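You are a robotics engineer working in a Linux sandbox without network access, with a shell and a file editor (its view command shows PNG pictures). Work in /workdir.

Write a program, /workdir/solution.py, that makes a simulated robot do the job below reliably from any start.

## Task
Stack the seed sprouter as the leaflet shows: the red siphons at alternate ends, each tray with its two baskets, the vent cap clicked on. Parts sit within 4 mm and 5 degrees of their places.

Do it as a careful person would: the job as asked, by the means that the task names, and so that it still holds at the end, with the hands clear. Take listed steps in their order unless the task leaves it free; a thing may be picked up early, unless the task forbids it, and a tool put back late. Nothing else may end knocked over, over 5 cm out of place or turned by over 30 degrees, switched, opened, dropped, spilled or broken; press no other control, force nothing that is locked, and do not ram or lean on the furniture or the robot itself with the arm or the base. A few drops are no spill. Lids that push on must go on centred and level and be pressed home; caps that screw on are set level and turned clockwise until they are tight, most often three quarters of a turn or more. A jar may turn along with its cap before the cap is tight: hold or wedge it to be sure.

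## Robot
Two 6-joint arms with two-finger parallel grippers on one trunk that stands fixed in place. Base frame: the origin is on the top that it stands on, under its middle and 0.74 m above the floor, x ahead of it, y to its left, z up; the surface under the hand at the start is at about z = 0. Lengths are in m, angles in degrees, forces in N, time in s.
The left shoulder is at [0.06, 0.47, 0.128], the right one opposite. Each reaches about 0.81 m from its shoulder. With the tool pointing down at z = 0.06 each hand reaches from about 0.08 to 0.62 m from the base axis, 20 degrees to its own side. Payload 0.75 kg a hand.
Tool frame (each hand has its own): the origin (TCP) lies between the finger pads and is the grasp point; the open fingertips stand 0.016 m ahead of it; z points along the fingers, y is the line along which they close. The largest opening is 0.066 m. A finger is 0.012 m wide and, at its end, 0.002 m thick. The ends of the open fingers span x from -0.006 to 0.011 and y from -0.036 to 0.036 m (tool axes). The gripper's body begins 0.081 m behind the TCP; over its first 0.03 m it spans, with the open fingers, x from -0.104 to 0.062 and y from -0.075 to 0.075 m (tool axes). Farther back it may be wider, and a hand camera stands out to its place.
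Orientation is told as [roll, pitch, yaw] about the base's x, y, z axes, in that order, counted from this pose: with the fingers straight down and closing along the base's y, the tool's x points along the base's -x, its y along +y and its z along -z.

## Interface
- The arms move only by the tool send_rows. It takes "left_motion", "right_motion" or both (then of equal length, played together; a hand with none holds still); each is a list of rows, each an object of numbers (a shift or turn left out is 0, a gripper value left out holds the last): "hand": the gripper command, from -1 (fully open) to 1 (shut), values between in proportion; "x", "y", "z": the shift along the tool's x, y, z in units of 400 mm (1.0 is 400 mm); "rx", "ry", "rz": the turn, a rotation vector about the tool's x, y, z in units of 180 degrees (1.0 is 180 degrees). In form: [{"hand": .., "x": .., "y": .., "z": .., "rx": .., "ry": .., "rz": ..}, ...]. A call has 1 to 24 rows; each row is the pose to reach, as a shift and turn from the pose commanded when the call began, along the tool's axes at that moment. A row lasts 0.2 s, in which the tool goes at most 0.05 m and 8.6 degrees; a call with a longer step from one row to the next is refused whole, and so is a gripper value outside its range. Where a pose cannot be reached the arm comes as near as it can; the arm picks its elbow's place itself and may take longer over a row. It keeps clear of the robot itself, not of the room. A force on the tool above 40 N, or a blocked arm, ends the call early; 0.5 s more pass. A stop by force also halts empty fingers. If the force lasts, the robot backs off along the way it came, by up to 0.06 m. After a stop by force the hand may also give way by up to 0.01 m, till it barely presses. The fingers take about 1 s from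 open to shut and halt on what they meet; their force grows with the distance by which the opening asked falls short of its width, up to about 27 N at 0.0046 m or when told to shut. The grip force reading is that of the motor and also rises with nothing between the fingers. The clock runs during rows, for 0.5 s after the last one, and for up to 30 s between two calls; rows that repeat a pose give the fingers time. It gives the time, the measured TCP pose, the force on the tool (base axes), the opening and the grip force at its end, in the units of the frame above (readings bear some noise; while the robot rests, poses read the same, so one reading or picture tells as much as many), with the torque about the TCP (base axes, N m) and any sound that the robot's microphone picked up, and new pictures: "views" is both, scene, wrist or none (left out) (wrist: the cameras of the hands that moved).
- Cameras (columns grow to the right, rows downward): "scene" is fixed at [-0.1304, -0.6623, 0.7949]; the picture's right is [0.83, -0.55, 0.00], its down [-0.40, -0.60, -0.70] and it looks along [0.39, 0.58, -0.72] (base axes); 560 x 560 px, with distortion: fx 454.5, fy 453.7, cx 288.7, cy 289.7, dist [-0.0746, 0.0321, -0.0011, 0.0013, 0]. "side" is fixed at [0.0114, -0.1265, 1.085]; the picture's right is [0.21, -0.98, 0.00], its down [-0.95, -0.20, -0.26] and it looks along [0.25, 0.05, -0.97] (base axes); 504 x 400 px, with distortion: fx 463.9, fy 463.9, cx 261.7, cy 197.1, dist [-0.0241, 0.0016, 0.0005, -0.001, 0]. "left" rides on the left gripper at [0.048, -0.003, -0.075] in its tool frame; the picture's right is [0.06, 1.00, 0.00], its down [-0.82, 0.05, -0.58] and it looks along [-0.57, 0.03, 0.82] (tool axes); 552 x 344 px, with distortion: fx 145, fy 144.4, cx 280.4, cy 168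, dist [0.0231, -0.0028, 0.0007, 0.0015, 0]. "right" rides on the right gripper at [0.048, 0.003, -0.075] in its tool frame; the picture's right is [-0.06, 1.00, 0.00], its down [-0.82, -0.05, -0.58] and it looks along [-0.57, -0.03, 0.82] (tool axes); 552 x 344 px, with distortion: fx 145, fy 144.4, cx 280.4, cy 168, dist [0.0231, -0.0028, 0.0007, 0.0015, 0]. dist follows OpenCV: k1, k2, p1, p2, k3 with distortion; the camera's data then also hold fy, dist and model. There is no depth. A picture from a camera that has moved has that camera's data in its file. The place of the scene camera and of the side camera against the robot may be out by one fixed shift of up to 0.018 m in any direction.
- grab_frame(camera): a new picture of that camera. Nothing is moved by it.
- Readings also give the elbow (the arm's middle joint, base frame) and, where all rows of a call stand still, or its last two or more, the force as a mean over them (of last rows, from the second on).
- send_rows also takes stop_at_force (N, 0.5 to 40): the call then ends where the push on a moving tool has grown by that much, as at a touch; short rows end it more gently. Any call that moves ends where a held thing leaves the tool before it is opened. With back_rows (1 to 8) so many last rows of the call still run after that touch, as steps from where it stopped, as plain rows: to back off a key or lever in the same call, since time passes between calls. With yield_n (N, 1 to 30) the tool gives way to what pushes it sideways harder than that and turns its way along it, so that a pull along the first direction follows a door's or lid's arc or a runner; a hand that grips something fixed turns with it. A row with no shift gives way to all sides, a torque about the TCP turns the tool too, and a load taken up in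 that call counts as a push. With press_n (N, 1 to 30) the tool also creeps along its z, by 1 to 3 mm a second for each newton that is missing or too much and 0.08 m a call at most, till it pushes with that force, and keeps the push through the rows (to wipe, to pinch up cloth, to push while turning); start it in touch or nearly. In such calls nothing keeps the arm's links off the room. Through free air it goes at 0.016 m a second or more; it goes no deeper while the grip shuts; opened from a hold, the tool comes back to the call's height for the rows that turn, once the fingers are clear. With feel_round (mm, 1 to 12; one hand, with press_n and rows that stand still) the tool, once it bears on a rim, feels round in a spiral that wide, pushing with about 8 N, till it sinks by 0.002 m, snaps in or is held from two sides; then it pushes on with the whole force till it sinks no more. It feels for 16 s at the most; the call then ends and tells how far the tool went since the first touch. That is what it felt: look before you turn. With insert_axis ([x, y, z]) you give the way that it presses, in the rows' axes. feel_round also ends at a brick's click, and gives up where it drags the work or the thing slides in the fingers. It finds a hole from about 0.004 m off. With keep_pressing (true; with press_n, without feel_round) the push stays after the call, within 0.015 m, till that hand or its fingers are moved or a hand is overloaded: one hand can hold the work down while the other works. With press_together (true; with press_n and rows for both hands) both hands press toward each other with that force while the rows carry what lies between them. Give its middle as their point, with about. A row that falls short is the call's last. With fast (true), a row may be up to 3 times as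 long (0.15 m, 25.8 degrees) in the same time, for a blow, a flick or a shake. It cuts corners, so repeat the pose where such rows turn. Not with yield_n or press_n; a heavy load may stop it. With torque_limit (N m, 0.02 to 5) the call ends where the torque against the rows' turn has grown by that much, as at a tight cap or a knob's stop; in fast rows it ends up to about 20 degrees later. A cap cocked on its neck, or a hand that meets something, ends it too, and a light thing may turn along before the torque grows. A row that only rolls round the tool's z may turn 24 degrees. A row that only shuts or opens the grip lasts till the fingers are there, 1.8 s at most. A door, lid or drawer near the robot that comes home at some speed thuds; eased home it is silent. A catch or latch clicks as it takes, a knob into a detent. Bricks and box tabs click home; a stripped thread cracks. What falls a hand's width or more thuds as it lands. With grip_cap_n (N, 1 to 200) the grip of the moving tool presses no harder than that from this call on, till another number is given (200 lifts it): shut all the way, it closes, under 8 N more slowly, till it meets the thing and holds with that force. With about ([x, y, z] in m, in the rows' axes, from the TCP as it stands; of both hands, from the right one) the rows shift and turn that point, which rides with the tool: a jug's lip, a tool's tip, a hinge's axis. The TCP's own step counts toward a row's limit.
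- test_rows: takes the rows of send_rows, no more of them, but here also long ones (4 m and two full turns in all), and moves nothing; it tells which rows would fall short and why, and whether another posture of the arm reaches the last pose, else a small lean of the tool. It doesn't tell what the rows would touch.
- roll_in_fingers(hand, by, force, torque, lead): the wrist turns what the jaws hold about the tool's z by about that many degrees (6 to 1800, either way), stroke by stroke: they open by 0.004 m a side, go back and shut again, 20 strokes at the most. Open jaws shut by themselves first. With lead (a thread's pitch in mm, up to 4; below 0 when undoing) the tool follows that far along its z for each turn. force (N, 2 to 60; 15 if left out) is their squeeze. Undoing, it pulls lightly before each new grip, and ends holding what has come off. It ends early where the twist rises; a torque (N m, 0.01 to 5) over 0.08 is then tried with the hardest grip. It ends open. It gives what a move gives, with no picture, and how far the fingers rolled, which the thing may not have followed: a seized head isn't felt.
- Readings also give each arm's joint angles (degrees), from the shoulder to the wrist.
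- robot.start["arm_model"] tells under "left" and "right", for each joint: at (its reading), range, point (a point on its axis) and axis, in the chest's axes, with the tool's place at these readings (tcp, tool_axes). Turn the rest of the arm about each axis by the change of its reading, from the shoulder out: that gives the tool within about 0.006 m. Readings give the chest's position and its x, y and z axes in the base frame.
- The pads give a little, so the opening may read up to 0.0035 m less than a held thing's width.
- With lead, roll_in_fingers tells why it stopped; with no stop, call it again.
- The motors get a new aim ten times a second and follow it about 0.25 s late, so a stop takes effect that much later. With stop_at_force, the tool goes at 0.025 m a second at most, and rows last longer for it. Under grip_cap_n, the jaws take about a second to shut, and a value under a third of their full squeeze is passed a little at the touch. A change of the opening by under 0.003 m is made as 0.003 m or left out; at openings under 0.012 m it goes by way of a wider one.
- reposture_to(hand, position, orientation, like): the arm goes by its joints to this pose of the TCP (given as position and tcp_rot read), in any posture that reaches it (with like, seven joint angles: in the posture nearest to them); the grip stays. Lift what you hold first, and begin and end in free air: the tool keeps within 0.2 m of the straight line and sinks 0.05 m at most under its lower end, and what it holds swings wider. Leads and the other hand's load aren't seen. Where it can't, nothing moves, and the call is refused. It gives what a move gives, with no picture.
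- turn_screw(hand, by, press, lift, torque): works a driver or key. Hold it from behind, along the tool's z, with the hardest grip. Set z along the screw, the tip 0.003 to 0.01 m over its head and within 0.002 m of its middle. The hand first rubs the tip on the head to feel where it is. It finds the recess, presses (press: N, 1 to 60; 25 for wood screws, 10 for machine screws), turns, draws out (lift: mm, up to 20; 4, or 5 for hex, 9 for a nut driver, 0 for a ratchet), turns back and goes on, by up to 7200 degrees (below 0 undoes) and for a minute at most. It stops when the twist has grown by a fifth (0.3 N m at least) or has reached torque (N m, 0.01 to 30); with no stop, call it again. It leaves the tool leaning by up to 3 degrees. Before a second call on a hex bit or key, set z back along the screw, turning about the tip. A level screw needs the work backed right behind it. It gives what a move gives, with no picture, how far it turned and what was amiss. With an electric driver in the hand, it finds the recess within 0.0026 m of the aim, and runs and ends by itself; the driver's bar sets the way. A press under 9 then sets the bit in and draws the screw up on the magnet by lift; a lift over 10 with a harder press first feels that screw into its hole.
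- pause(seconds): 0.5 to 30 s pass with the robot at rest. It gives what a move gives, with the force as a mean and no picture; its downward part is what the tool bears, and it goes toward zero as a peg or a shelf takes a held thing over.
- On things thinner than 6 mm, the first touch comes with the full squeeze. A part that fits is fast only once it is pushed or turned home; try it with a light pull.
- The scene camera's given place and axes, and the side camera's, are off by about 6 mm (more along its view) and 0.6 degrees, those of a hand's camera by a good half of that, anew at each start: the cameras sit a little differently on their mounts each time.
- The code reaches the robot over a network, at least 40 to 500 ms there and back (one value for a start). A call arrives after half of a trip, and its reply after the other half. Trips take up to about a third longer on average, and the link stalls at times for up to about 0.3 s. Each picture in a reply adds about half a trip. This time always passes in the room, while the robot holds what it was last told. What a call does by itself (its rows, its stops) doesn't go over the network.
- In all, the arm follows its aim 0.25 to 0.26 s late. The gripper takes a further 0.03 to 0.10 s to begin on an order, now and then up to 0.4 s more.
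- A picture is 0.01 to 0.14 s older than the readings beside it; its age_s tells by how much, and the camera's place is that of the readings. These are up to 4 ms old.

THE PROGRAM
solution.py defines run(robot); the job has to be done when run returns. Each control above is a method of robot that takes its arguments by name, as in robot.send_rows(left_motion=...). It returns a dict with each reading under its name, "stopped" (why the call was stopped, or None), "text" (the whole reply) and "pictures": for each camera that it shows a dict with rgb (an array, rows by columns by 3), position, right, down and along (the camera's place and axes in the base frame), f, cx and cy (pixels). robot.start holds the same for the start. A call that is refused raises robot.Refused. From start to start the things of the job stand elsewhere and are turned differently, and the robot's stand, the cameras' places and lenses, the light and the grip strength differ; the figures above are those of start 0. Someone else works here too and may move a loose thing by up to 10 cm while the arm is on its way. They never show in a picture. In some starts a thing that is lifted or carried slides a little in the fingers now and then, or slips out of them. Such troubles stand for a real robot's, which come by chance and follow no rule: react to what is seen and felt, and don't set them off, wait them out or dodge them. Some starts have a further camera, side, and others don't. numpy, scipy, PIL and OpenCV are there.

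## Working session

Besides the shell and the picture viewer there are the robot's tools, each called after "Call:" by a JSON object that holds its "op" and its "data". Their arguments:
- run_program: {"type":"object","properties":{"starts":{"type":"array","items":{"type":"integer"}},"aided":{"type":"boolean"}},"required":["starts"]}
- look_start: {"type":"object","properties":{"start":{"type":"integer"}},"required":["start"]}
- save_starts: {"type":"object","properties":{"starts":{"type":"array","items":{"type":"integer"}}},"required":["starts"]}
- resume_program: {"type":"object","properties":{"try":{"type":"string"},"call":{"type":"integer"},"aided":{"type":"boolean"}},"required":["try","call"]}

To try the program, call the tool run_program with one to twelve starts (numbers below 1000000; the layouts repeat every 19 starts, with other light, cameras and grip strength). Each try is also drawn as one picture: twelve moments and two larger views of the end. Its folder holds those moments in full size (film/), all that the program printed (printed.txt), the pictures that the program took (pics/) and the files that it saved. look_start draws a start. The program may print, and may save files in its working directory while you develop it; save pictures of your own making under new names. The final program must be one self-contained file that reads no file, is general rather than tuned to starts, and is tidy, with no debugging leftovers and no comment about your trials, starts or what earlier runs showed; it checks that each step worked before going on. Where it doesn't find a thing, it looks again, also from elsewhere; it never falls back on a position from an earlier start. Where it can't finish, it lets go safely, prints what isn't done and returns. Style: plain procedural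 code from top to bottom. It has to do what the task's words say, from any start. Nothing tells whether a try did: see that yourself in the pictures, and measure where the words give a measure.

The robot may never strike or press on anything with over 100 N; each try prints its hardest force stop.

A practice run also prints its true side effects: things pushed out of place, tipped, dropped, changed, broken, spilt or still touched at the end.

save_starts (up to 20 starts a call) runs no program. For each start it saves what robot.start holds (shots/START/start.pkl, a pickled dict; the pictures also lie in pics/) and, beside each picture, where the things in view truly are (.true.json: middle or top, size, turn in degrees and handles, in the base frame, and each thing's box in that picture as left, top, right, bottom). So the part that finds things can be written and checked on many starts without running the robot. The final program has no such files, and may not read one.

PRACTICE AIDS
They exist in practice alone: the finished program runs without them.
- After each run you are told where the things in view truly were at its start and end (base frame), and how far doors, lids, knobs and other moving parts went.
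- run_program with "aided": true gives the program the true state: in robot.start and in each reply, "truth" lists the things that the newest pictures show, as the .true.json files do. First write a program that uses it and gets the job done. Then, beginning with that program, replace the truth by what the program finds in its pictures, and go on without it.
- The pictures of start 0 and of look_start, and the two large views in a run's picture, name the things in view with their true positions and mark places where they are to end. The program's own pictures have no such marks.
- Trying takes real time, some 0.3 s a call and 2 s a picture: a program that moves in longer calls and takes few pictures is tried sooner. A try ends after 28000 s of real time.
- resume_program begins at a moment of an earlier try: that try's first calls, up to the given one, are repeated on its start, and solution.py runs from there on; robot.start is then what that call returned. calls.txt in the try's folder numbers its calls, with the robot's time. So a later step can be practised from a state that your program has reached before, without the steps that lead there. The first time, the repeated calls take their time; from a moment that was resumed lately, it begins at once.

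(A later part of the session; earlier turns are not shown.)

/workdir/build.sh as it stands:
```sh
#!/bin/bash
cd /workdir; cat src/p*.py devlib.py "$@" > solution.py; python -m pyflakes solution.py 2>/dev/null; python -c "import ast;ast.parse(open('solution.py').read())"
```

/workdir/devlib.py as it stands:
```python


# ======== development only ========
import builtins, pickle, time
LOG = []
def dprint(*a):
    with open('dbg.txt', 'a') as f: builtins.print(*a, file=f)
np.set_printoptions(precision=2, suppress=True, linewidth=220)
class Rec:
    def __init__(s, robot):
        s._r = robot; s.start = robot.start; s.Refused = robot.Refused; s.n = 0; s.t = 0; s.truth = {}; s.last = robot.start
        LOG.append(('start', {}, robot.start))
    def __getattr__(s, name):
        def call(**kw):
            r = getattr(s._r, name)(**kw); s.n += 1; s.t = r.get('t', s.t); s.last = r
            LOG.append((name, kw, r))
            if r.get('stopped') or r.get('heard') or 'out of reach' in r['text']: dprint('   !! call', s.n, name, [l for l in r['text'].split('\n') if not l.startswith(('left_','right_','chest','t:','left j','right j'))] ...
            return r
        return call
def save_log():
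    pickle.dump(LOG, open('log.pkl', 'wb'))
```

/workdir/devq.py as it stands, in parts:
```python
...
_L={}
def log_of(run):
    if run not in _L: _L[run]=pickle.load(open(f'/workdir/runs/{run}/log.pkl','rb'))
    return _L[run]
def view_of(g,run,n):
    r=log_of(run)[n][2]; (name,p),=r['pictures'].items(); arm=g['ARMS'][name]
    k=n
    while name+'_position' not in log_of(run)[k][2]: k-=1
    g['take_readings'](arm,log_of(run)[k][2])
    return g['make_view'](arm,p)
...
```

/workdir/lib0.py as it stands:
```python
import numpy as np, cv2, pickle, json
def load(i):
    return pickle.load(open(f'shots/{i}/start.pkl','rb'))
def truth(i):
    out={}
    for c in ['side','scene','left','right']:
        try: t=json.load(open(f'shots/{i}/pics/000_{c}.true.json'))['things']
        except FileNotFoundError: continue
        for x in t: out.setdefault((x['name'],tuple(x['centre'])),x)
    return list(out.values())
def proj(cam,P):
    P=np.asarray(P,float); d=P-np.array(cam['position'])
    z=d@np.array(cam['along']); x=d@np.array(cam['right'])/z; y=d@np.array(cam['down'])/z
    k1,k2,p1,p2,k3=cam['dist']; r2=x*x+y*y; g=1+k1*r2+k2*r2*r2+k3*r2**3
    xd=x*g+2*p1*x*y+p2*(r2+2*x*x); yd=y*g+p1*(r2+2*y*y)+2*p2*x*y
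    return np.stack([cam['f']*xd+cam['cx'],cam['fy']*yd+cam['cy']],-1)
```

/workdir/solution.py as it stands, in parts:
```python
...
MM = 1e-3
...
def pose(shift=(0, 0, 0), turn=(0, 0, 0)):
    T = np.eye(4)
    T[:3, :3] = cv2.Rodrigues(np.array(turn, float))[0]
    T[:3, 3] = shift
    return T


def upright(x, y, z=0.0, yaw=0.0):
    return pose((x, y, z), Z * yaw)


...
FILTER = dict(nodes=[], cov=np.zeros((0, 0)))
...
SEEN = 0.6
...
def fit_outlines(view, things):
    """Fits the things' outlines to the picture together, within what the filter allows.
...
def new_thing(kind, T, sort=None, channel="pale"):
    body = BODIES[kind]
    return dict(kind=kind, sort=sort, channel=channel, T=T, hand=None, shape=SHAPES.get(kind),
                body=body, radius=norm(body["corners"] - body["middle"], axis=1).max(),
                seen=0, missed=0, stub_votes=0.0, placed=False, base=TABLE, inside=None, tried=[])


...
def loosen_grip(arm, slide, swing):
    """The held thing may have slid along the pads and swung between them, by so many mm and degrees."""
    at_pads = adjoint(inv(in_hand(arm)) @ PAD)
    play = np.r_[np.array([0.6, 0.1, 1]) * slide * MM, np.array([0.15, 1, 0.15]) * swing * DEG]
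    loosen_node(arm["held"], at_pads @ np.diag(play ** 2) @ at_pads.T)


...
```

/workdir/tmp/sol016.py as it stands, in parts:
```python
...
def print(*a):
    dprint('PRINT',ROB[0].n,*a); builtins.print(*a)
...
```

```bash
cd /workdir && export OMP_NUM_THREADS=1 && cat > ed.py <<'E'
def sub(p,a,b):
    import glob
    p=glob.glob('/workdir/src/'+p+'*')[0]; s=open(p).read(); assert s.count(a)==1,(p,a,s.count(a)); open(p,'w').write(s.replace(a,b))
E
python - <<'E'
from ed import sub
sub('p7','''    steady = FILTER["cov"].copy()
    loosen_grip(view["arm"], 3, 5)
    for fit in fit_outlines(view, [held])[0]:
        moved = (fit["motion"][:, :6] @ fit["shift"][:6])[fit["clear"]]
        if fit["support"] > SEEN and np.sqrt(np.mean(moved ** 2)) > 1.3:
            return
    FILTER["cov"] = steady
''','''    steady = FILTER["cov"].copy()
    for firm in fit_outlines(view, [held])[0]:
        loosen_grip(view["arm"], 3, 5)
        slid = fit_outlines(view, [held])[0][0]
        if slid["support"] < SEEN or on_edge(slid).mean() < on_edge(firm).mean() + 0.07:
            FILTER["cov"] = steady
''')
sub('p3','''def support(fit):''','''def on_edge(fit):
    return fit["clear"] & (abs(fit["motion"] @ fit["shift"] - fit["goal"]) < 0.9)


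def support(fit):''')
sub('p3','''    good = fit["clear"] & (abs(fit["motion"] @ fit["shift"] - fit["goal"]) < 0.9)
''','''    good = on_edge(fit)
''')
sub('p3','''confusing = thing["channel"] in ("pale", other["channel"])''','''confusing = other["channel"] and thing["channel"] in ("pale", other["channel"])''')
sub('p4','''def new_thing(kind, T, sort=None, channel="pale"):''','''def new_thing(kind, T, sort=None, channel=None):''')
sub('p4','''new_thing("leaflet", upright(x, y, 0, slant - np.pi / 2) @ pose(Y * 96.5 * MM))''','''new_thing("leaflet", T, channel="pale")''')
sub('p4','''    if score > 0.3:
''','''    if score > 0.3:
        T = upright(x, y, 0, slant - np.pi / 2) @ pose(Y * 96.5 * MM)
''')
E
grep -n "new_thing(" src/*.py; ./build.sh dev1.py && cp solution.py tmp/sol017.py
```

```text
src/p4_find.py:3:def new_thing(kind, T, sort=None, channel=None):
src/p4_find.py:105:        thing = new_thing(kind, T, sort, channel)
src/p4_find.py:211:        THINGS.append(new_thing("leaflet", T, channel="pale"))
src/p6_plan.py:123:        tower.append(dict(new_thing(sort, tower[-1]["T"] @ seat), placed=True))
src/p7_look.py:30:    THINGS.extend([new_thing("foot", np.eye(4)), new_thing("pole", np.eye(4))])
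src/p7_look.py:31:    THINGS.extend(new_thing("turret", upright(*arm["shoulder"][:2])) for arm in ARMS.values())
```

Call:
{"op": "run_program", "data": {"starts": [11,12,13,14,15,16,18,19,20,24], "aided": true}}

```text
start 11: the program ran to its end; ended at 883 s after 476 calls; force stops 0; side effects: none; picture: runs/017_start11/film.png
truly, at the start (base frame, m): sprouter dish middle [0.265, -0.028, 0.026], turned -82.0 degrees; sprouter tray middle [0.108, 0.216, 0.023], turned 175.0 degrees; siphon cap middle [0.017, 0.093, 0.015], turned 29.0 degrees; green seed basket middle [0.264, 0.427, 0.015], turned 52.0 degrees; green seed basket middle [0.484, 0.107, 0.015], turned -69.0 degrees; sprouter tray middle [0.028, -0.259, 0.023], turned -171.0 degrees; siphon cap middle [0.137, -0.039, 0.015], turned 142.0 degrees; orange seed basket middle [0.386, 0.059, 0.015], turned 4.0 degrees; orange seed basket middle [0.393, -0.082, 0.015], turned 1.0 degrees; sprouter tray middle [0.275, 0.2, 0.023], turned -94.0 degrees; siphon cap middle [0.136, 0.081, 0.015], turned -24.0 degrees; purple seed basket middle [0.331, -0.209, 0.015], turned -15.0 degrees; purple seed basket middle [0.346, -0.321, 0.015], turned 158.0 degrees; sprouter lid middle [0.212, -0.286, 0.014], turned -95.0 degrees; vent cap middle [0.084, -0.111, 0.011], turned -19.0 degrees; sprouter leaflet middle [0.541, -0.304, 0.133], turned -90.0 degrees
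truly, at the end (base frame, m): sprouter dish middle [0.265, -0.028, 0.026], turned -83.0 degrees; sprouter tray middle [0.265, -0.029, 0.07], turned -83.0 degrees; siphon cap middle [0.257, 0.033, 0.112], turned -176.0 degrees; green seed basket middle [0.257, 0.026, 0.071], turned 97.0 degrees; green seed basket middle [0.268, -0.038, 0.071], turned -82.0 degrees; sprouter tray middle [0.265, -0.03, 0.111], turned 97.0 degrees; siphon cap middle [0.273, -0.092, 0.071], turned -122.0 degrees; orange seed basket middle [0.265, -0.021, 0.112], turned 98.0 degrees; orange seed basket middle [0.272, -0.085, 0.112], turned -82.0 degrees; sprouter tray middle [0.264, -0.03, 0.152], turned -83.0 degrees; siphon cap middle [0.273, -0.093, 0.153], turned -40.0 degrees; purple seed basket middle [0.258, 0.025, 0.153], turned -83.0 degrees; purple seed basket middle [0.264, -0.037, 0.153], turned -83.0 degrees; sprouter lid middle [0.264, -0.03, 0.184], turned 97.0 degrees; vent cap middle [0.264, -0.03, 0.191], turned -150.0 degrees; sprouter leaflet middle [0.541, -0.304, 0.133], turned -90.0 degrees
the orange basket is not where it was; trying again
the orange basket is not where it was; trying again
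The sprouter is stacked.

start 12: the program ran to its end; ended at 898 s after 470 calls; force stops 0; side effects: none; picture: runs/017_start12/film.png
truly, at the start (base frame, m): sprouter dish middle [0.336, -0.013, 0.026], turned -88.0 degrees; sprouter tray middle [0.208, 0.215, 0.023], turned -75.0 degrees; siphon cap middle [0.314, 0.14, 0.015], turned -73.0 degrees; green seed basket middle [0.524, 0.288, 0.015], turned 127.0 degrees; green seed basket middle [0.648, 0.089, 0.015], turned -88.0 degrees; sprouter tray middle [0.145, -0.235, 0.023], turned -119.0 degrees; siphon cap middle [0.214, 0.052, 0.015], turned -104.0 degrees; orange seed basket middle [0.526, 0.039, 0.015], turned 4.0 degrees; orange seed basket middle [0.468, -0.082, 0.015], turned 83.0 degrees; sprouter tray middle [0.401, 0.196, 0.023], turned -95.0 degrees; siphon cap middle [0.208, -0.05, 0.015], turned -74.0 degrees; purple seed basket middle [0.438, -0.192, 0.015], turned 21.0 degrees; purple seed basket middle [0.459, -0.311, 0.015], turned -13.0 degrees; sprouter lid middle [0.313, -0.282, 0.014], turned -73.0 degrees; vent cap middle [0.141, -0.093, 0.011], turned -67.0 degrees; sprouter leaflet middle [0.626, -0.285, 0.133], turned -91.0 degrees
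truly, at the end (base frame, m): sprouter dish middle [0.337, -0.013, 0.026], turned -88.0 degrees; sprouter tray middle [0.337, -0.013, 0.152], turned -89.0 degrees; siphon cap middle [0.339, -0.077, 0.071], turned -14.0 degrees; green seed basket middle [0.336, 0.042, 0.071], turned -88.0 degrees; green seed basket middle [0.338, -0.022, 0.071], turned -90.0 degrees; sprouter tray middle [0.337, -0.013, 0.111], turned 91.0 degrees; siphon cap middle [0.339, -0.076, 0.153], turned 147.0 degrees; orange seed basket middle [0.338, -0.006, 0.112], turned 91.0 degrees; orange seed basket middle [0.337, -0.071, 0.112], turned -89.0 degrees; sprouter tray middle [0.337, -0.014, 0.07], turned -88.0 degrees; siphon cap middle [0.336, 0.05, 0.112], turned -8.0 degrees; purple seed basket middle [0.336, -0.022, 0.153], turned -89.0 degrees; purple seed basket middle [0.335, 0.045, 0.153], turned 91.0 degrees; sprouter lid middle [0.337, -0.012, 0.184], turned 91.0 degrees; vent cap middle [0.337, -0.012, 0.191], turned -12.0 degrees
the right arm was stopped on its way; trying again
the vent cap is not where it was; trying again
The sprouter is stacked.

start 13: the program ran to its end; ended at 871 s after 469 calls; force stops 0; side effects: none; picture: runs/017_start13/film.png
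truly, at the start (base frame, m): sprouter dish middle [0.312, 0.023, 0.026], turned -88.0 degrees; sprouter tray middle [0.068, 0.244, 0.023], turned 158.0 degrees; siphon cap middle [0.217, 0.187, 0.015], turned 135.0 degrees; green seed basket middle [0.53, 0.312, 0.015], turned 115.0 degrees; green seed basket middle [0.544, 0.159, 0.015], turned 84.0 degrees; sprouter tray middle [0.197, -0.264, 0.023], turned 95.0 degrees; siphon cap middle [0.105, 0.085, 0.015], turned 163.0 degrees; orange seed basket middle [0.445, 0.139, 0.015], turned -11.0 degrees; orange seed basket middle [0.432, 0.017, 0.015], turned 6.0 degrees; sprouter tray middle [0.32, 0.293, 0.023], turned -84.0 degrees; siphon cap middle [0.11, 0.027, 0.015], turned 20.0 degrees; purple seed basket middle [0.433, -0.195, 0.015], turned 4.0 degrees; purple seed basket middle [0.368, -0.38, 0.015], turned -118.0 degrees; sprouter lid middle [0.319, -0.183, 0.014], turned -89.0 degrees; vent cap middle [0.177, -0.075, 0.011], turned 119.0 degrees; sprouter leaflet middle [0.59, -0.208, 0.133], turned -87.0 degrees
truly, at the end (base frame, m): sprouter dish middle [0.312, 0.023, 0.026], turned -88.0 degrees; sprouter tray middle [0.313, 0.023, 0.07], turned -88.0 degrees; siphon cap middle [0.311, 0.087, 0.112], turned -104.0 degrees; green seed basket middle [0.312, 0.08, 0.071], turned 92.0 degrees; green seed basket middle [0.314, 0.017, 0.071], turned 92.0 degrees; sprouter tray middle [0.314, 0.023, 0.111], turned 92.0 degrees; siphon cap middle [0.316, -0.041, 0.153], turned -104.0 degrees; orange seed basket middle [0.315, 0.032, 0.112], turned 92.0 degrees; orange seed basket middle [0.315, -0.034, 0.112], turned 92.0 degrees; sprouter tray middle [0.314, 0.023, 0.152], turned -88.0 degrees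; siphon cap middle [0.315, -0.04, 0.071], turned 135.0 degrees; purple seed basket middle [0.315, 0.013, 0.153], turned 92.0 degrees; purple seed basket middle [0.313, 0.078, 0.153], turned 92.0 degrees; sprouter lid middle [0.315, 0.022, 0.184], turned -88.0 degrees; vent cap middle [0.315, 0.022, 0.191], turned 135.0 degrees; sprouter leaflet middle [0.59, -0.208, 0.133], turned -87.0 degrees
the orange basket is not where it was; going on
the orange basket is not where it was; trying again
The sprouter is stacked.

start 14: the program ran to its end; ended at 956 s after 529 calls; force stops 0; side effects: none; picture: runs/017_start14/film.png
truly, at the start (base frame, m): sprouter dish middle [0.272, -0.082, 0.026], turned -93.0 degrees; sprouter tray middle [0.135, 0.122, 0.023], turned -17.0 degrees; siphon cap middle [0.135, -0.042, 0.015], turned 69.0 degrees; green seed basket middle [0.479, 0.226, 0.015], turned 151.0 degrees; green seed basket middle [0.42, 0.105, 0.015], turned -12.0 degrees; sprouter tray middle [0.203, -0.307, 0.023], turned -83.0 degrees; siphon cap middle [0.168, -0.084, 0.015], turned -173.0 degrees; orange seed basket middle [0.411, -0.005, 0.015], turned -103.0 degrees; orange seed basket middle [0.402, -0.131, 0.015], turned 4.0 degrees; sprouter tray middle [0.296, 0.148, 0.023], turned -88.0 degrees; siphon cap middle [0.161, -0.178, 0.015], turned 148.0 degrees; purple seed basket middle [0.42, -0.245, 0.015], turned -1.0 degrees; purple seed basket middle [0.327, -0.46, 0.015], turned -123.0 degrees; sprouter lid middle [0.327, -0.29, 0.014], turned -90.0 degrees; vent cap middle [0.073, -0.225, 0.011], turned 180.0 degrees; sprouter leaflet middle [0.58, -0.359, 0.133], turned -92.0 degrees
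truly, at the end (base frame, m): sprouter dish middle [0.272, -0.081, 0.026], turned -93.0 degrees; sprouter tray middle [0.27, -0.079, 0.152], turned -93.0 degrees; siphon cap middle [0.274, -0.017, 0.112], turned 3.0 degrees; green seed basket middle [0.276, -0.025, 0.071], turned 87.0 degrees; green seed basket middle [0.271, -0.087, 0.071], turned 87.0 degrees; sprouter tray middle [0.271, -0.08, 0.111], turned 87.0 degrees; siphon cap middle [0.268, -0.144, 0.071], turned -79.0 degrees; orange seed basket middle [0.271, -0.071, 0.112], turned 87.0 degrees; orange seed basket middle [0.268, -0.135, 0.112], turned 87.0 degrees; sprouter tray middle [0.271, -0.081, 0.07], turned -93.0 degrees; siphon cap middle [0.266, -0.142, 0.153], turned 10.0 degrees; purple seed basket middle [0.273, -0.023, 0.153], turned -93.0 degrees; purple seed basket middle [0.27, -0.087, 0.153], turned 87.0 degrees; sprouter lid middle [0.27, -0.078, 0.184], turned 87.0 degrees; vent cap middle [0.27, -0.078, 0.191], turned 26.0 degrees; sprouter leaflet middle [0.58, -0.359, 0.133], turned -92.0 degrees
the tray is not where it was; trying again
The sprouter is stacked.

start 15: the program ran to its end; ended at 777 s after 455 calls; force stops 0; side effects: none; picture: runs/017_start15/film.png
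truly, at the start (base frame, m): sprouter dish middle [0.311, -0.027, 0.026], turned -96.0 degrees; sprouter tray middle [0.255, 0.2, 0.023], turned -90.0 degrees; siphon cap middle [0.122, 0.098, 0.015], turned 173.0 degrees; green seed basket middle [0.483, 0.374, 0.015], turned -17.0 degrees; green seed basket middle [0.565, 0.186, 0.015], turned -71.0 degrees; sprouter tray middle [0.246, -0.255, 0.023], turned -75.0 degrees; siphon cap middle [0.169, 0.085, 0.015], turned 118.0 degrees; orange seed basket middle [0.457, 0.003, 0.015], turned -20.0 degrees; orange seed basket middle [0.463, -0.093, 0.015], turned -95.0 degrees; sprouter tray middle [0.407, 0.203, 0.023], turned -91.0 degrees; siphon cap middle [0.176, 0.007, 0.015], turned -142.0 degrees; purple seed basket middle [0.496, -0.19, 0.015], turned 6.0 degrees; purple seed basket middle [0.498, -0.343, 0.015], turned -1.0 degrees; sprouter lid middle [0.377, -0.24, 0.014], turned -90.0 degrees; vent cap middle [0.157, -0.078, 0.011], turned 177.0 degrees; sprouter leaflet middle [0.645, -0.292, 0.133], turned -91.0 degrees
truly, at the end (base frame, m): sprouter dish middle [0.311, -0.027, 0.026], turned -96.0 degrees; sprouter tray middle [0.313, -0.03, 0.152], turned -96.0 degrees; siphon cap middle [0.319, 0.034, 0.112], turned -96.0 degrees; green seed basket middle [0.317, 0.028, 0.071], turned 84.0 degrees; green seed basket middle [0.311, -0.037, 0.071], turned -96.0 degrees; sprouter tray middle [0.312, -0.029, 0.111], turned 84.0 degrees; siphon cap middle [0.306, -0.093, 0.153], turned -3.0 degrees; orange seed basket middle [0.314, -0.021, 0.112], turned 84.0 degrees; orange seed basket middle [0.308, -0.086, 0.112], turned 85.0 degrees; sprouter tray middle [0.312, -0.028, 0.07], turned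 -96.0 degrees; siphon cap middle [0.305, -0.091, 0.071], turned -58.0 degrees; purple seed basket middle [0.314, -0.039, 0.153], turned 85.0 degrees; purple seed basket middle [0.32, 0.025, 0.153], turned 84.0 degrees; sprouter lid middle [0.314, -0.03, 0.184], turned 84.0 degrees; vent cap middle [0.314, -0.03, 0.191], turned -70.0 degrees
The sprouter is stacked.

start 16: the program ran to its end; ended at 990 s after 486 calls; force stops 0; side effects: none; picture: runs/017_start16/film.png
truly, at the start (base frame, m): sprouter dish middle [0.31, 0.022, 0.026], turned -90.0 degrees; sprouter tray middle [0.135, 0.255, 0.023], turned -63.0 degrees; siphon cap middle [0.209, 0.116, 0.015], turned 42.0 degrees; green seed basket middle [0.466, 0.344, 0.015], turned -11.0 degrees; green seed basket middle [0.406, 0.183, 0.015], turned 0.0 degrees; sprouter tray middle [0.189, -0.241, 0.023], turned 106.0 degrees; siphon cap middle [0.219, 0.004, 0.015], turned -123.0 degrees; orange seed basket middle [0.511, 0.083, 0.015], turned 56.0 degrees; orange seed basket middle [0.431, -0.027, 0.015], turned 0.0 degrees; sprouter tray middle [0.289, 0.256, 0.023], turned -91.0 degrees; siphon cap middle [0.095, 0.111, 0.015], turned 82.0 degrees; purple seed basket middle [0.385, -0.136, 0.015], turned -90.0 degrees; purple seed basket middle [0.43, -0.241, 0.015], turned 86.0 degrees; sprouter lid middle [0.375, -0.356, 0.014], turned -167.0 degrees; vent cap middle [0.165, -0.058, 0.011], turned -58.0 degrees; sprouter leaflet middle [0.599, -0.232, 0.133], turned -90.0 degrees
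truly, at the end (base frame, m): sprouter dish middle [0.311, 0.022, 0.026], turned -90.0 degrees; sprouter tray middle [0.313, 0.02, 0.152], turned -90.0 degrees; siphon cap middle [0.313, -0.043, 0.153], turned -36.0 degrees; green seed basket middle [0.311, 0.013, 0.071], turned 90.0 degrees; green seed basket middle [0.311, 0.078, 0.071], turned -91.0 degrees; sprouter tray middle [0.312, 0.021, 0.111], turned 90.0 degrees; siphon cap middle [0.311, -0.042, 0.071], turned 135.0 degrees; orange seed basket middle [0.313, 0.028, 0.112], turned 90.0 degrees; orange seed basket middle [0.313, -0.036, 0.112], turned -90.0 degrees; sprouter tray middle [0.311, 0.022, 0.07], turned -90.0 degrees; siphon cap middle [0.313, 0.085, 0.112], turned -22.0 degrees; purple seed basket middle [0.314, 0.075, 0.153], turned -90.0 degrees; purple seed basket middle [0.314, 0.011, 0.153], turned 90.0 degrees; sprouter lid middle [0.313, 0.02, 0.184], turned 90.0 degrees; vent cap middle [0.313, 0.02, 0.191], turned -162.0 degrees
The sprouter is stacked.

start 18: the program ran to its end; ended at 847 s after 485 calls; force stops 0; side effects: none; picture: runs/017_start18/film.png
truly, at the start (base frame, m): sprouter dish middle [0.324, -0.019, 0.026], turned -93.0 degrees; sprouter tray middle [0.124, 0.159, 0.023], turned 87.0 degrees; siphon cap middle [0.216, 0.017, 0.015], turned -110.0 degrees; green seed basket middle [0.565, 0.299, 0.015], turned -16.0 degrees; green seed basket middle [0.569, 0.169, 0.015], turned 124.0 degrees; sprouter tray middle [0.09, -0.191, 0.023], turned -164.0 degrees; siphon cap middle [0.212, 0.068, 0.015], turned 86.0 degrees; orange seed basket middle [0.493, 0.045, 0.015], turned 120.0 degrees; orange seed basket middle [0.468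, -0.058, 0.015], turned -60.0 degrees; sprouter tray middle [0.354, 0.208, 0.023], turned -101.0 degrees; siphon cap middle [0.206, -0.031, 0.015], turned -71.0 degrees; purple seed basket middle [0.44, -0.187, 0.015], turned -2.0 degrees; purple seed basket middle [0.473, -0.357, 0.015], turned 3.0 degrees; sprouter lid middle [0.333, -0.263, 0.014], turned 102.0 degrees; vent cap middle [0.126, -0.056, 0.011], turned 112.0 degrees; sprouter leaflet middle [0.641, -0.349, 0.133], turned -86.0 degrees
truly, at the end (base frame, m): sprouter dish middle [0.324, -0.019, 0.026], turned -93.0 degrees; sprouter tray middle [0.324, -0.018, 0.07], turned -93.0 degrees; siphon cap middle [0.32, -0.081, 0.071], turned -151.0 degrees; green seed basket middle [0.329, 0.039, 0.071], turned -93.0 degrees; green seed basket middle [0.325, -0.026, 0.071], turned 87.0 degrees; sprouter tray middle [0.325, -0.018, 0.111], turned 86.0 degrees; siphon cap middle [0.329, 0.046, 0.112], turned -144.0 degrees; orange seed basket middle [0.321, -0.074, 0.112], turned 86.0 degrees; orange seed basket middle [0.326, -0.01, 0.112], turned -94.0 degrees; sprouter tray middle [0.324, -0.017, 0.152], turned -94.0 degrees; siphon cap middle [0.32, -0.08, 0.153], turned -165.0 degrees; purple seed basket middle [0.327, 0.039, 0.153], turned -94.0 degrees; purple seed basket middle [0.324, -0.026, 0.153], turned 86.0 degrees; sprouter lid middle [0.324, -0.016, 0.184], turned -94.0 degrees; vent cap middle [0.324, -0.016, 0.191], turned 28.0 degrees
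The sprouter is stacked.

start 19: the program ran to its end; ended at 746 s after 454 calls; force stops 0; side effects: none; picture: runs/017_start19/film.png
truly, at the start (base frame, m): sprouter dish middle [0.23, -0.02, 0.026], turned -90.0 degrees; sprouter tray middle [0.09, 0.227, 0.023], turned 34.0 degrees; siphon cap middle [0.133, 0.076, 0.015], turned -96.0 degrees; green seed basket middle [0.446, 0.252, 0.015], turned 113.0 degrees; green seed basket middle [0.44, 0.113, 0.015], turned -90.0 degrees; sprouter tray middle [0.07, -0.303, 0.023], turned 175.0 degrees; siphon cap middle [0.126, 0.028, 0.015], turned 156.0 degrees; orange seed basket middle [0.373, 0.011, 0.015], turned -99.0 degrees; orange seed basket middle [0.393, -0.085, 0.015], turned -122.0 degrees; sprouter tray middle [0.293, 0.247, 0.023], turned -90.0 degrees; siphon cap middle [0.126, -0.032, 0.015], turned 75.0 degrees; purple seed basket middle [0.353, -0.195, 0.015], turned 6.0 degrees; purple seed basket middle [0.361, -0.308, 0.015], turned -1.0 degrees; sprouter lid middle [0.244, -0.275, 0.014], turned -83.0 degrees; vent cap middle [0.093, -0.136, 0.011], turned 72.0 degrees; sprouter leaflet middle [0.554, -0.29, 0.133], turned -90.0 degrees
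truly, at the end (base frame, m): sprouter dish middle [0.23, -0.02, 0.026], turned -90.0 degrees; sprouter tray middle [0.232, -0.019, 0.152], turned -90.0 degrees; siphon cap middle [0.232, -0.082, 0.153], turned -128.0 degrees; green seed basket middle [0.229, -0.028, 0.071], turned 90.0 degrees; green seed basket middle [0.231, 0.036, 0.071], turned 90.0 degrees; sprouter tray middle [0.231, -0.019, 0.111], turned 90.0 degrees; siphon cap middle [0.231, -0.084, 0.071], turned -145.0 degrees; orange seed basket middle [0.231, -0.012, 0.112], turned 90.0 degrees; orange seed basket middle [0.232, -0.076, 0.112], turned -90.0 degrees; sprouter tray middle [0.231, -0.02, 0.07], turned -90.0 degrees; siphon cap middle [0.232, 0.045, 0.112], turned 151.0 degrees; purple seed basket middle [0.234, 0.038, 0.153], turned 90.0 degrees; purple seed basket middle [0.233, -0.025, 0.153], turned 90.0 degrees; sprouter lid middle [0.233, -0.019, 0.184], turned 90.0 degrees; vent cap middle [0.233, -0.019, 0.191], turned -51.0 degrees; sprouter leaflet middle [0.554, -0.29, 0.133], turned -90.0 degrees
The sprouter is stacked.

start 20: the program ran to its end; ended at 1017 s after 513 calls; force stops 0; side effects: none; picture: runs/017_start20/film.png
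truly, at the start (base frame, m): sprouter dish middle [0.287, 0.059, 0.026], turned -86.0 degrees; sprouter tray middle [0.061, 0.228, 0.023], turned 1.0 degrees; siphon cap middle [0.077, 0.055, 0.015], turned -165.0 degrees; green seed basket middle [0.441, 0.353, 0.015], turned 114.0 degrees; green seed basket middle [0.399, 0.193, 0.015], turned -174.0 degrees; sprouter tray middle [0.069, -0.216, 0.023], turned 59.0 degrees; siphon cap middle [0.169, 0.138, 0.015], turned -90.0 degrees; orange seed basket middle [0.532, 0.079, 0.015], turned 38.0 degrees; orange seed basket middle [0.419, -0.008, 0.015], turned 29.0 degrees; sprouter tray middle [0.249, 0.285, 0.023], turned -90.0 degrees; siphon cap middle [0.084, -0.014, 0.015], turned 115.0 degrees; purple seed basket middle [0.444, -0.145, 0.015], turned -33.0 degrees; purple seed basket middle [0.45, -0.283, 0.015], turned -17.0 degrees; sprouter lid middle [0.321, -0.166, 0.014], turned 86.0 degrees; vent cap middle [0.206, -0.101, 0.011], turned 1.0 degrees; sprouter leaflet middle [0.604, -0.24, 0.133], turned -90.0 degrees
truly, at the end (base frame, m): sprouter dish middle [0.287, 0.058, 0.026], turned -86.0 degrees; sprouter tray middle [0.288, 0.059, 0.07], turned -86.0 degrees; siphon cap middle [0.284, 0.123, 0.112], turned 80.0 degrees; green seed basket middle [0.284, 0.116, 0.071], turned -87.0 degrees; green seed basket middle [0.29, 0.05, 0.071], turned -86.0 degrees; sprouter tray middle [0.288, 0.06, 0.111], turned 94.0 degrees; siphon cap middle [0.292, -0.005, 0.071], turned -158.0 degrees; orange seed basket middle [0.288, 0.066, 0.112], turned -87.0 degrees; orange seed basket middle [0.291, 0.003, 0.112], turned -87.0 degrees; sprouter tray middle [0.289, 0.06, 0.152], turned -86.0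 degrees; siphon cap middle [0.293, -0.003, 0.153], turned -146.0 degrees; purple seed basket middle [0.285, 0.116, 0.153], turned -87.0 degrees; purple seed basket middle [0.29, 0.051, 0.153], turned -86.0 degrees; sprouter lid middle [0.289, 0.06, 0.184], turned -86.0 degrees; vent cap middle [0.289, 0.06, 0.191], turned -116.0 degrees
The sprouter is stacked.

start 24: the program ran to its end; ended at 1089 s after 541 calls; force stops 0; side effects: none; picture: runs/017_start24/film.png
truly, at the start (base frame, m): sprouter dish middle [0.328, -0.026, 0.026], turned -88.0 degrees; sprouter tray middle [0.17, 0.255, 0.023], turned -148.0 degrees; siphon cap middle [0.177, -0.011, 0.015], turned 52.0 degrees; green seed basket middle [0.372, 0.366, 0.015], turned 32.0 degrees; green seed basket middle [0.594, 0.156, 0.015], turned -94.0 degrees; sprouter tray middle [0.153, -0.246, 0.023], turned -121.0 degrees; siphon cap middle [0.124, -0.044, 0.015], turned 143.0 degrees; orange seed basket middle [0.587, 0.006, 0.015], turned 167.0 degrees; orange seed basket middle [0.494, -0.07, 0.015], turned 177.0 degrees; sprouter tray middle [0.378, 0.187, 0.023], turned -94.0 degrees; siphon cap middle [0.239, 0.046, 0.015], turned -90.0 degrees; purple seed basket middle [0.457, -0.195, 0.015], turned -174.0 degrees; purple seed basket middle [0.445, -0.322, 0.015], turned -127.0 degrees; sprouter lid middle [0.311, -0.272, 0.014], turned -93.0 degrees; vent cap middle [0.231, -0.113, 0.011], turned -8.0 degrees; sprouter leaflet middle [0.654, -0.299, 0.133], turned -90.0 degrees
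truly, at the end (base frame, m): sprouter dish middle [0.328, -0.026, 0.026], turned -88.0 degrees; sprouter tray middle [0.33, -0.026, 0.152], turned -88.0 degrees; siphon cap middle [0.327, 0.037, 0.112], turned 111.0 degrees; green seed basket middle [0.327, 0.031, 0.071], turned 92.0 degrees; green seed basket middle [0.329, -0.034, 0.071], turned -88.0 degrees; sprouter tray middle [0.329, -0.027, 0.111], turned 92.0 degrees; siphon cap middle [0.332, -0.09, 0.153], turned -127.0 degrees; orange seed basket middle [0.329, -0.021, 0.112], turned 92.0 degrees; orange seed basket middle [0.331, -0.084, 0.112], turned -88.0 degrees; sprouter tray middle [0.328, -0.026, 0.07], turned -88.0 degrees; siphon cap middle [0.331, -0.089, 0.071], turned -172.0 degrees; purple seed basket middle [0.328, 0.03, 0.153], turned 92.0 degrees; purple seed basket middle [0.331, -0.035, 0.153], turned -88.0 degrees; sprouter lid middle [0.331, -0.026, 0.184], turned 92.0 degrees; vent cap middle [0.331, -0.026, 0.191], turned 67.0 degrees
the orange basket is not where it was; trying again
the stack is not where it was; trying again
the stack is not where it was; trying again
The sprouter is stacked.
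```

View /workdir/runs/017_start15/film.png

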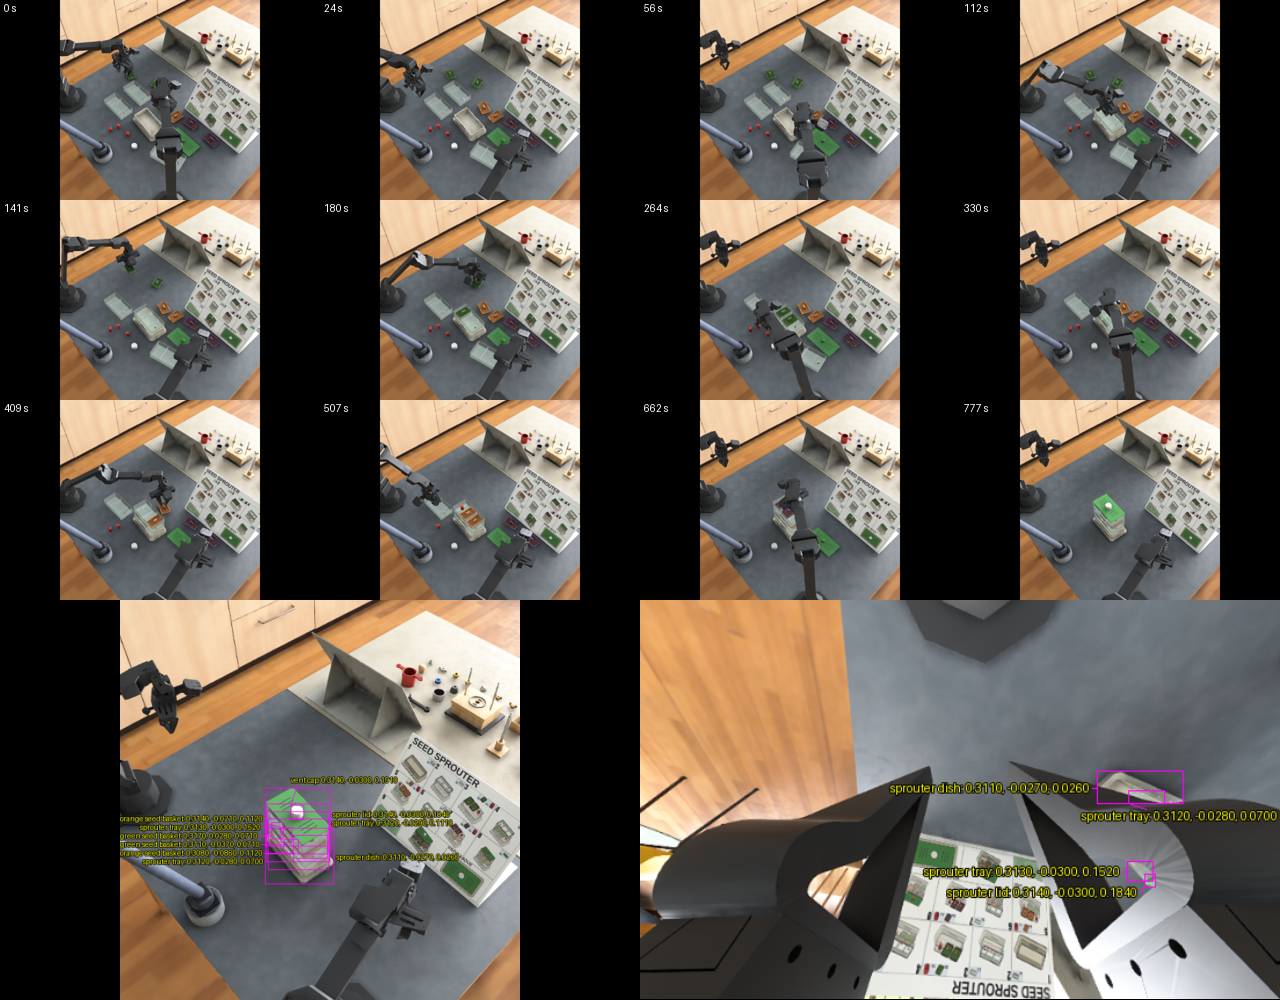

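```bash
cd /workdir && python - <<'E'
import json,glob
f=sorted(glob.glob('shots/0/pics/*side*.true.json')+glob.glob('shots/0/*side*.true.json'))
print(f); d=json.load(open(f[0])); 
print(type(d), list(d.keys()) if isinstance(d,dict) else len(d))
for t in (d if isinstance(d,list) else d.get('things',[]))[:4]: print(t)
E
ls start0 start0/pics
```

```text
['shots/0/pics/000_side.true.json']
<class 'dict'> ['time_s', 'things']
{'name': 'sprouter dish', 'centre': [0.23, -0.02, 0.026], 'size': [0.2, 0.116, 0.052], 'yaw': -90.0, 'tilt': 0, 'foot_top_z': [0.0, 0.052], 'box': [195, 185, 286, 247]}
{'name': 'sprouter tray', 'centre': [0.09, 0.227, 0.023], 'size': [0.176, 0.092, 0.046], 'yaw': 34.0, 'tilt': 0, 'foot_top_z': [0.0, 0.046], 'box': [87, 207, 153, 295]}
{'name': 'siphon cap', 'centre': [0.133, 0.076, 0.015], 'size': [0.019, 0.019, 0.029], 'yaw': -96.0, 'tilt': 0, 'foot_top_z': [0.0, 0.029], 'box': [185, 242, 195, 252]}
{'name': 'green seed basket', 'centre': [0.446, 0.252, 0.015], 'size': [0.055, 0.083, 0.03], 'yaw': 113.0, 'tilt': 0, 'foot_top_z': [0.0, 0.03], 'box': [143, 93, 165, 128]}
start0:
pics

start0/pics:
000_left.json
000_left.png
000_right.json
000_right.png
000_scene.json
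000_scene.png
000_side.json
000_side.png
```

```bash
cd /workdir && cat > v8.py <<'E'
# history of the true places of the tiers
from devq import *
import glob,re,devq
for f in sorted(sum((glob.glob(f'runs/{p}*/log.pkl') for p in sys.argv[1:]),[])):
    run=f[5:-8]; devq._L.clear(); L=log_of(run); last={}; out=[]; dish=None
    picks=[(int(m[3]),m[1],m[2]) for m in re.finditer(r'PICK (.*?) \[.*?\] (\w+) .*call (\d+)',open(f'runs/{run}/dbg.txt').read())]
    for n,(name,kw,r) in enumerate(L):
        for t in r.get('truth',[]) if r.get('pictures') else []:
            z=round(t['foot_top_z'][0]*1e3); k={('sprouter dish',0):'D',('sprouter tray',47):'T1',('sprouter tray',88):'T2',('sprouter tray',129):'T3',('sprouter lid',170):'L'}.get((t['name'],z))
            if not k: continue
            c=np.round(np.array(t['centre'][:2])*1e3).astype(int)
            if dish is None and k=='D': dish=c
            if dish is None or np.abs(c-dish).max()>10: continue
            c=tuple((c-dish).tolist())
            if last.get(k)!=c:
                p=[p for p in picks if p[0]<n]; w=(p[-1][1].split()[-1][:3]+p[-1][2][0].upper()) if p else ''
                out.append(f"{k}{c}@{w}".replace(' ','')); last[k]=c
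    print(run[4:],' '.join(out[1:]))
E
python v8.py 016 017
```

```text
start10 T1(0,0)@traL T2(0,-3)@traR T2(0,0)@traR T2(0,1)@basR T2(-1,1)@sipL T3(-1,0)@traL T2(-1,0)@traL T3(-2,0)@basR T2(-1,1)@basR T3(-1,1)@basR L(-1,-4)@lidR L(0,-1)@lidR T3(0,1)@lidR L(1,1)@lidR T3(1,1)@lidR T2(0,1)@lidR L(2,1)@lidR T3(1,0)@capL T2(0,0)@capL L(2,-1)@capL
start2 T1(0,0)@traL T2(0,0)@traR T2(-1,1)@basR T2(0,0)@sipL T3(0,-1)@traL T2(0,-1)@traL T3(1,1)@basR T2(0,0)@basR T3(1,0)@basR T3(0,0)@basR T3(-1,0)@basR T3(-1,1)@sipR T3(-1,2)@lidR T2(0,1)@lidR L(-1,3)@lidR L(-1,2)@lidR T3(-1,1)@capR L(-2,2)@capR T3(-2,2)@capR T2(-1,1)@capR T3(-1,2)@capR
start3 T1(0,1)@traL T1(1,-1)@sipR T1(1,0)@sipR T2(1,0)@traR T2(0,0)@sipL T2(1,0)@sipL T2(1,-1)@traL T3(0,-1)@traL T3(1,-2)@basR T3(2,-2)@basR T3(2,-1)@basR T2(2,-1)@sipR L(3,0)@lidR T2(2,0)@lidR T3(3,0)@capR
start4 T1(0,1)@traL T1(-1,1)@traL T1(-1,0)@basL T1(-1,1)@sipR T2(-1,4)@traR T2(-1,2)@traR T2(0,0)@basL T2(0,1)@basR T2(0,0)@sipL T1(0,1)@sipL T3(0,0)@traL T3(0,1)@basR T3(0,2)@basR T2(0,2)@basR T3(1,3)@basR T3(0,3)@basR T3(0,4)@lidR T2(0,3)@lidR L(1,5)@lidR T3(0,3)@lidR T2(0,2)@lidR L(1,3)@lidR D(0,1)@capR T2(1,2)@capR L(0,3)@capR
start6 T1(-1,0)@traL T1(0,0)@basL T1(-1,-1)@sipR T2(-1,-2)@traR T2(-2,0)@sipL T2(-1,0)@traL T3(0,0)@traL T2(-1,-1)@basR T3(-1,-1)@basR T3(-1,-2)@basR T2(-1,-2)@sipR L(1,-5)@lidR L(-1,-3)@lidR T2(-1,-1)@capR L(0,-2)@capR
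start7 T1(0,1)@traL T1(0,0)@basL T1(0,1)@sipR T1(0,0)@traR T2(0,-1)@traR T2(0,0)@traR T1(-1,0)@traR T2(-1,0)@traR T2(0,0)@traL T1(0,0)@traL T3(1,-1)@traL T2(0,-1)@traL T2(1,0)@basR T3(1,1)@basR T1(0,1)@basR T2(1,1)@basR T3(1,2)@basR T2(0,1)@basR T3(-1,2)@basR T3(0,2)@sipR L(0,2)@lidR T2(0,2)@capR T3(-1,2)@capR L(-1,3)@capR T3(0,2)@capR
start8 T1(0,0)@traL T1(1,0)@basL T1(1,-1)@basL T2(-1,0)@traR T1(1,0)@traR T2(0,0)@traR T1(0,0)@traR T2(1,-1)@basL T2(0,-1)@basR T2(1,-1)@sipL T1(1,0)@sipL T3(1,0)@traL T2(1,0)@traL T3(0,0)@basR T3(0,2)@sipR T2(1,1)@sipR T1(0,1)@lidR L(-1,3)@lidR L(0,3)@lidR T3(1,2)@capR T1(1,1)@capR T2(2,2)@capR L(1,3)@capR
start9 T1(-1,1)@traL T1(0,0)@sipR T2(0,1)@traL T2(0,0)@traL T2(-1,0)@basL T2(-1,-1)@sipL T2(0,0)@traR T3(1,1)@traR T3(1,0)@basR T2(1,0)@basR T2(1,1)@sipR T3(1,1)@sipR T2(1,0)@sipR T3(1,0)@sipR T2(1,1)@lidR T3(2,0)@lidR T3(1,0)@lidR T3(2,0)@lidR T3(2,1)@lidR T1(0,1)@lidR L(3,1)@lidR T3(2,2)@lidR L(2,2)@lidR T2(1,2)@capR T1(1,1)@capR L(3,3)@capR
start11 T1(0,0)@traL T1(1,0)@basL T1(0,0)@basL T1(0,-1)@sipR T2(-1,-1)@traR T2(-1,0)@traR T2(1,0)@basL T2(1,-1)@sipL T3(2,-1)@traL T3(2,-2)@traL T2(1,-2)@basR T3(1,-2)@sipR T3(0,-2)@sipR L(1,-3)@lidR T2(0,-1)@lidR T3(0,0)@lidR L(0,0)@lidR T2(0,-2)@capR T3(-1,-2)@capR L(-1,-2)@capR
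start12 T1(1,1)@traL T1(1,0)@basL T2(0,-1)@traR T1(1,-1)@traR D(1,0)@basL T3(2,-1)@traL T2(1,-1)@traL T3(2,0)@basR T3(1,-1)@basR L(1,-1)@lidR T3(1,0)@capR T2(1,0)@capR L(1,1)@capR
start13 T1(0,1)@traL T1(1,0)@sipR T2(1,-1)@traR T2(1,0)@basL T1(1,1)@traL T2(1,1)@traL T3(1,2)@traL T1(1,0)@traL T3(2,2)@basR T3(2,1)@basR T3(1,1)@sipR T1(1,1)@sipR T3(2,0)@lidR L(2,0)@lidR T1(1,0)@capL T2(2,0)@capL L(3,-1)@capL
start14 T1(1,1)@traL T1(0,1)@basR T2(-1,1)@traR T1(-1,1)@traR T2(-1,2)@basR T1(0,1)@basR T2(-1,1)@sipR T2(-1,2)@sipR T2(-1,1)@sipR T1(-1,1)@sipR D(0,1)@traR T3(-2,1)@traR T2(-1,2)@traR T3(-2,2)@traR T3(-1,2)@basR T3(-1,3)@sipR T3(-2,3)@lidR L(-2,4)@lidR L(-2,3)@capR L(-2,4)@capR
start15 T1(-1,0)@traL T1(-1,-1)@basL T2(1,-1)@traR T1(0,-1)@traR T2(1,-2)@basR T1(1,-1)@basR T2(1,-1)@sipL T3(2,-2)@traL T2(1,-2)@basR L(3,-5)@lidR T3(2,-3)@lidR L(3,-3)@lidR
start16 T1(0,0)@traL T1(1,0)@sipR T2(0,-1)@traR T2(1,0)@sipL T3(2,0)@traL T2(2,0)@traL T3(2,-1)@basR T2(2,-1)@basR T3(2,-2)@sipL T3(3,-2)@lidR L(3,-2)@lidR D(1,0)@lidR T3(3,-1)@lidR L(3,-1)@lidR T3(3,-2)@capL L(3,-2)@capL
start18 T1(1,3)@traL T1(0,1)@traL T1(1,1)@basL T1(0,0)@sipR T2(0,0)@traR T2(0,1)@basL T1(0,1)@sipL T2(0,2)@sipL T3(-1,5)@traL T2(0,1)@traL T3(0,2)@traL T2(0,2)@basR T3(0,1)@basR T2(0,1)@basR T2(0,2)@basR T2(0,1)@sipR T2(0,0)@lidR T3(0,0)@lidR L(0,-1)@lidR L(0,0)@lidR T2(1,1)@capR T3(0,2)@capR L(0,3)@capR
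start19 T1(1,0)@traL T1(0,0)@traL T1(1,-1)@sipR T2(1,-1)@traR T3(2,-2)@traL T3(2,-1)@basR T3(1,0)@sipL T2(1,0)@sipL T3(1,1)@lidR T3(2,1)@lidR T2(1,1)@lidR T1(1,0)@lidR L(3,2)@lidR T1(0,0)@lidR L(2,2)@lidR T1(1,0)@capR L(3,1)@capR
start20 T1(0,0)@traL D(0,-1)@sipL T1(0,-1)@sipL T1(-1,0)@traR T2(-1,0)@traR D(0,0)@basR T1(0,0)@basR T2(0,0)@basR D(0,-1)@basL T2(1,0)@basL D(0,0)@basL D(0,-1)@sipL T2(1,1)@sipL T1(1,0)@sipL T3(1,2)@traL T3(1,1)@basL T3(1,0)@sipL T3(2,2)@lidR L(2,3)@lidR D(0,0)@lidR L(2,2)@lidR D(0,-1)@capL T3(2,1)@capL L(2,1)@capL
start24 T1(-1,1)@traL T1(0,1)@sipR T2(0,-1)@traR T1(0,0)@traR T2(1,-1)@basL T3(2,-2)@traL T3(2,-1)@basR T3(1,-2)@sipR T3(2,-2)@lidR L(3,-1)@lidR T3(1,0)@lidR L(2,1)@lidR T3(2,0)@capR L(3,0)@capR
```

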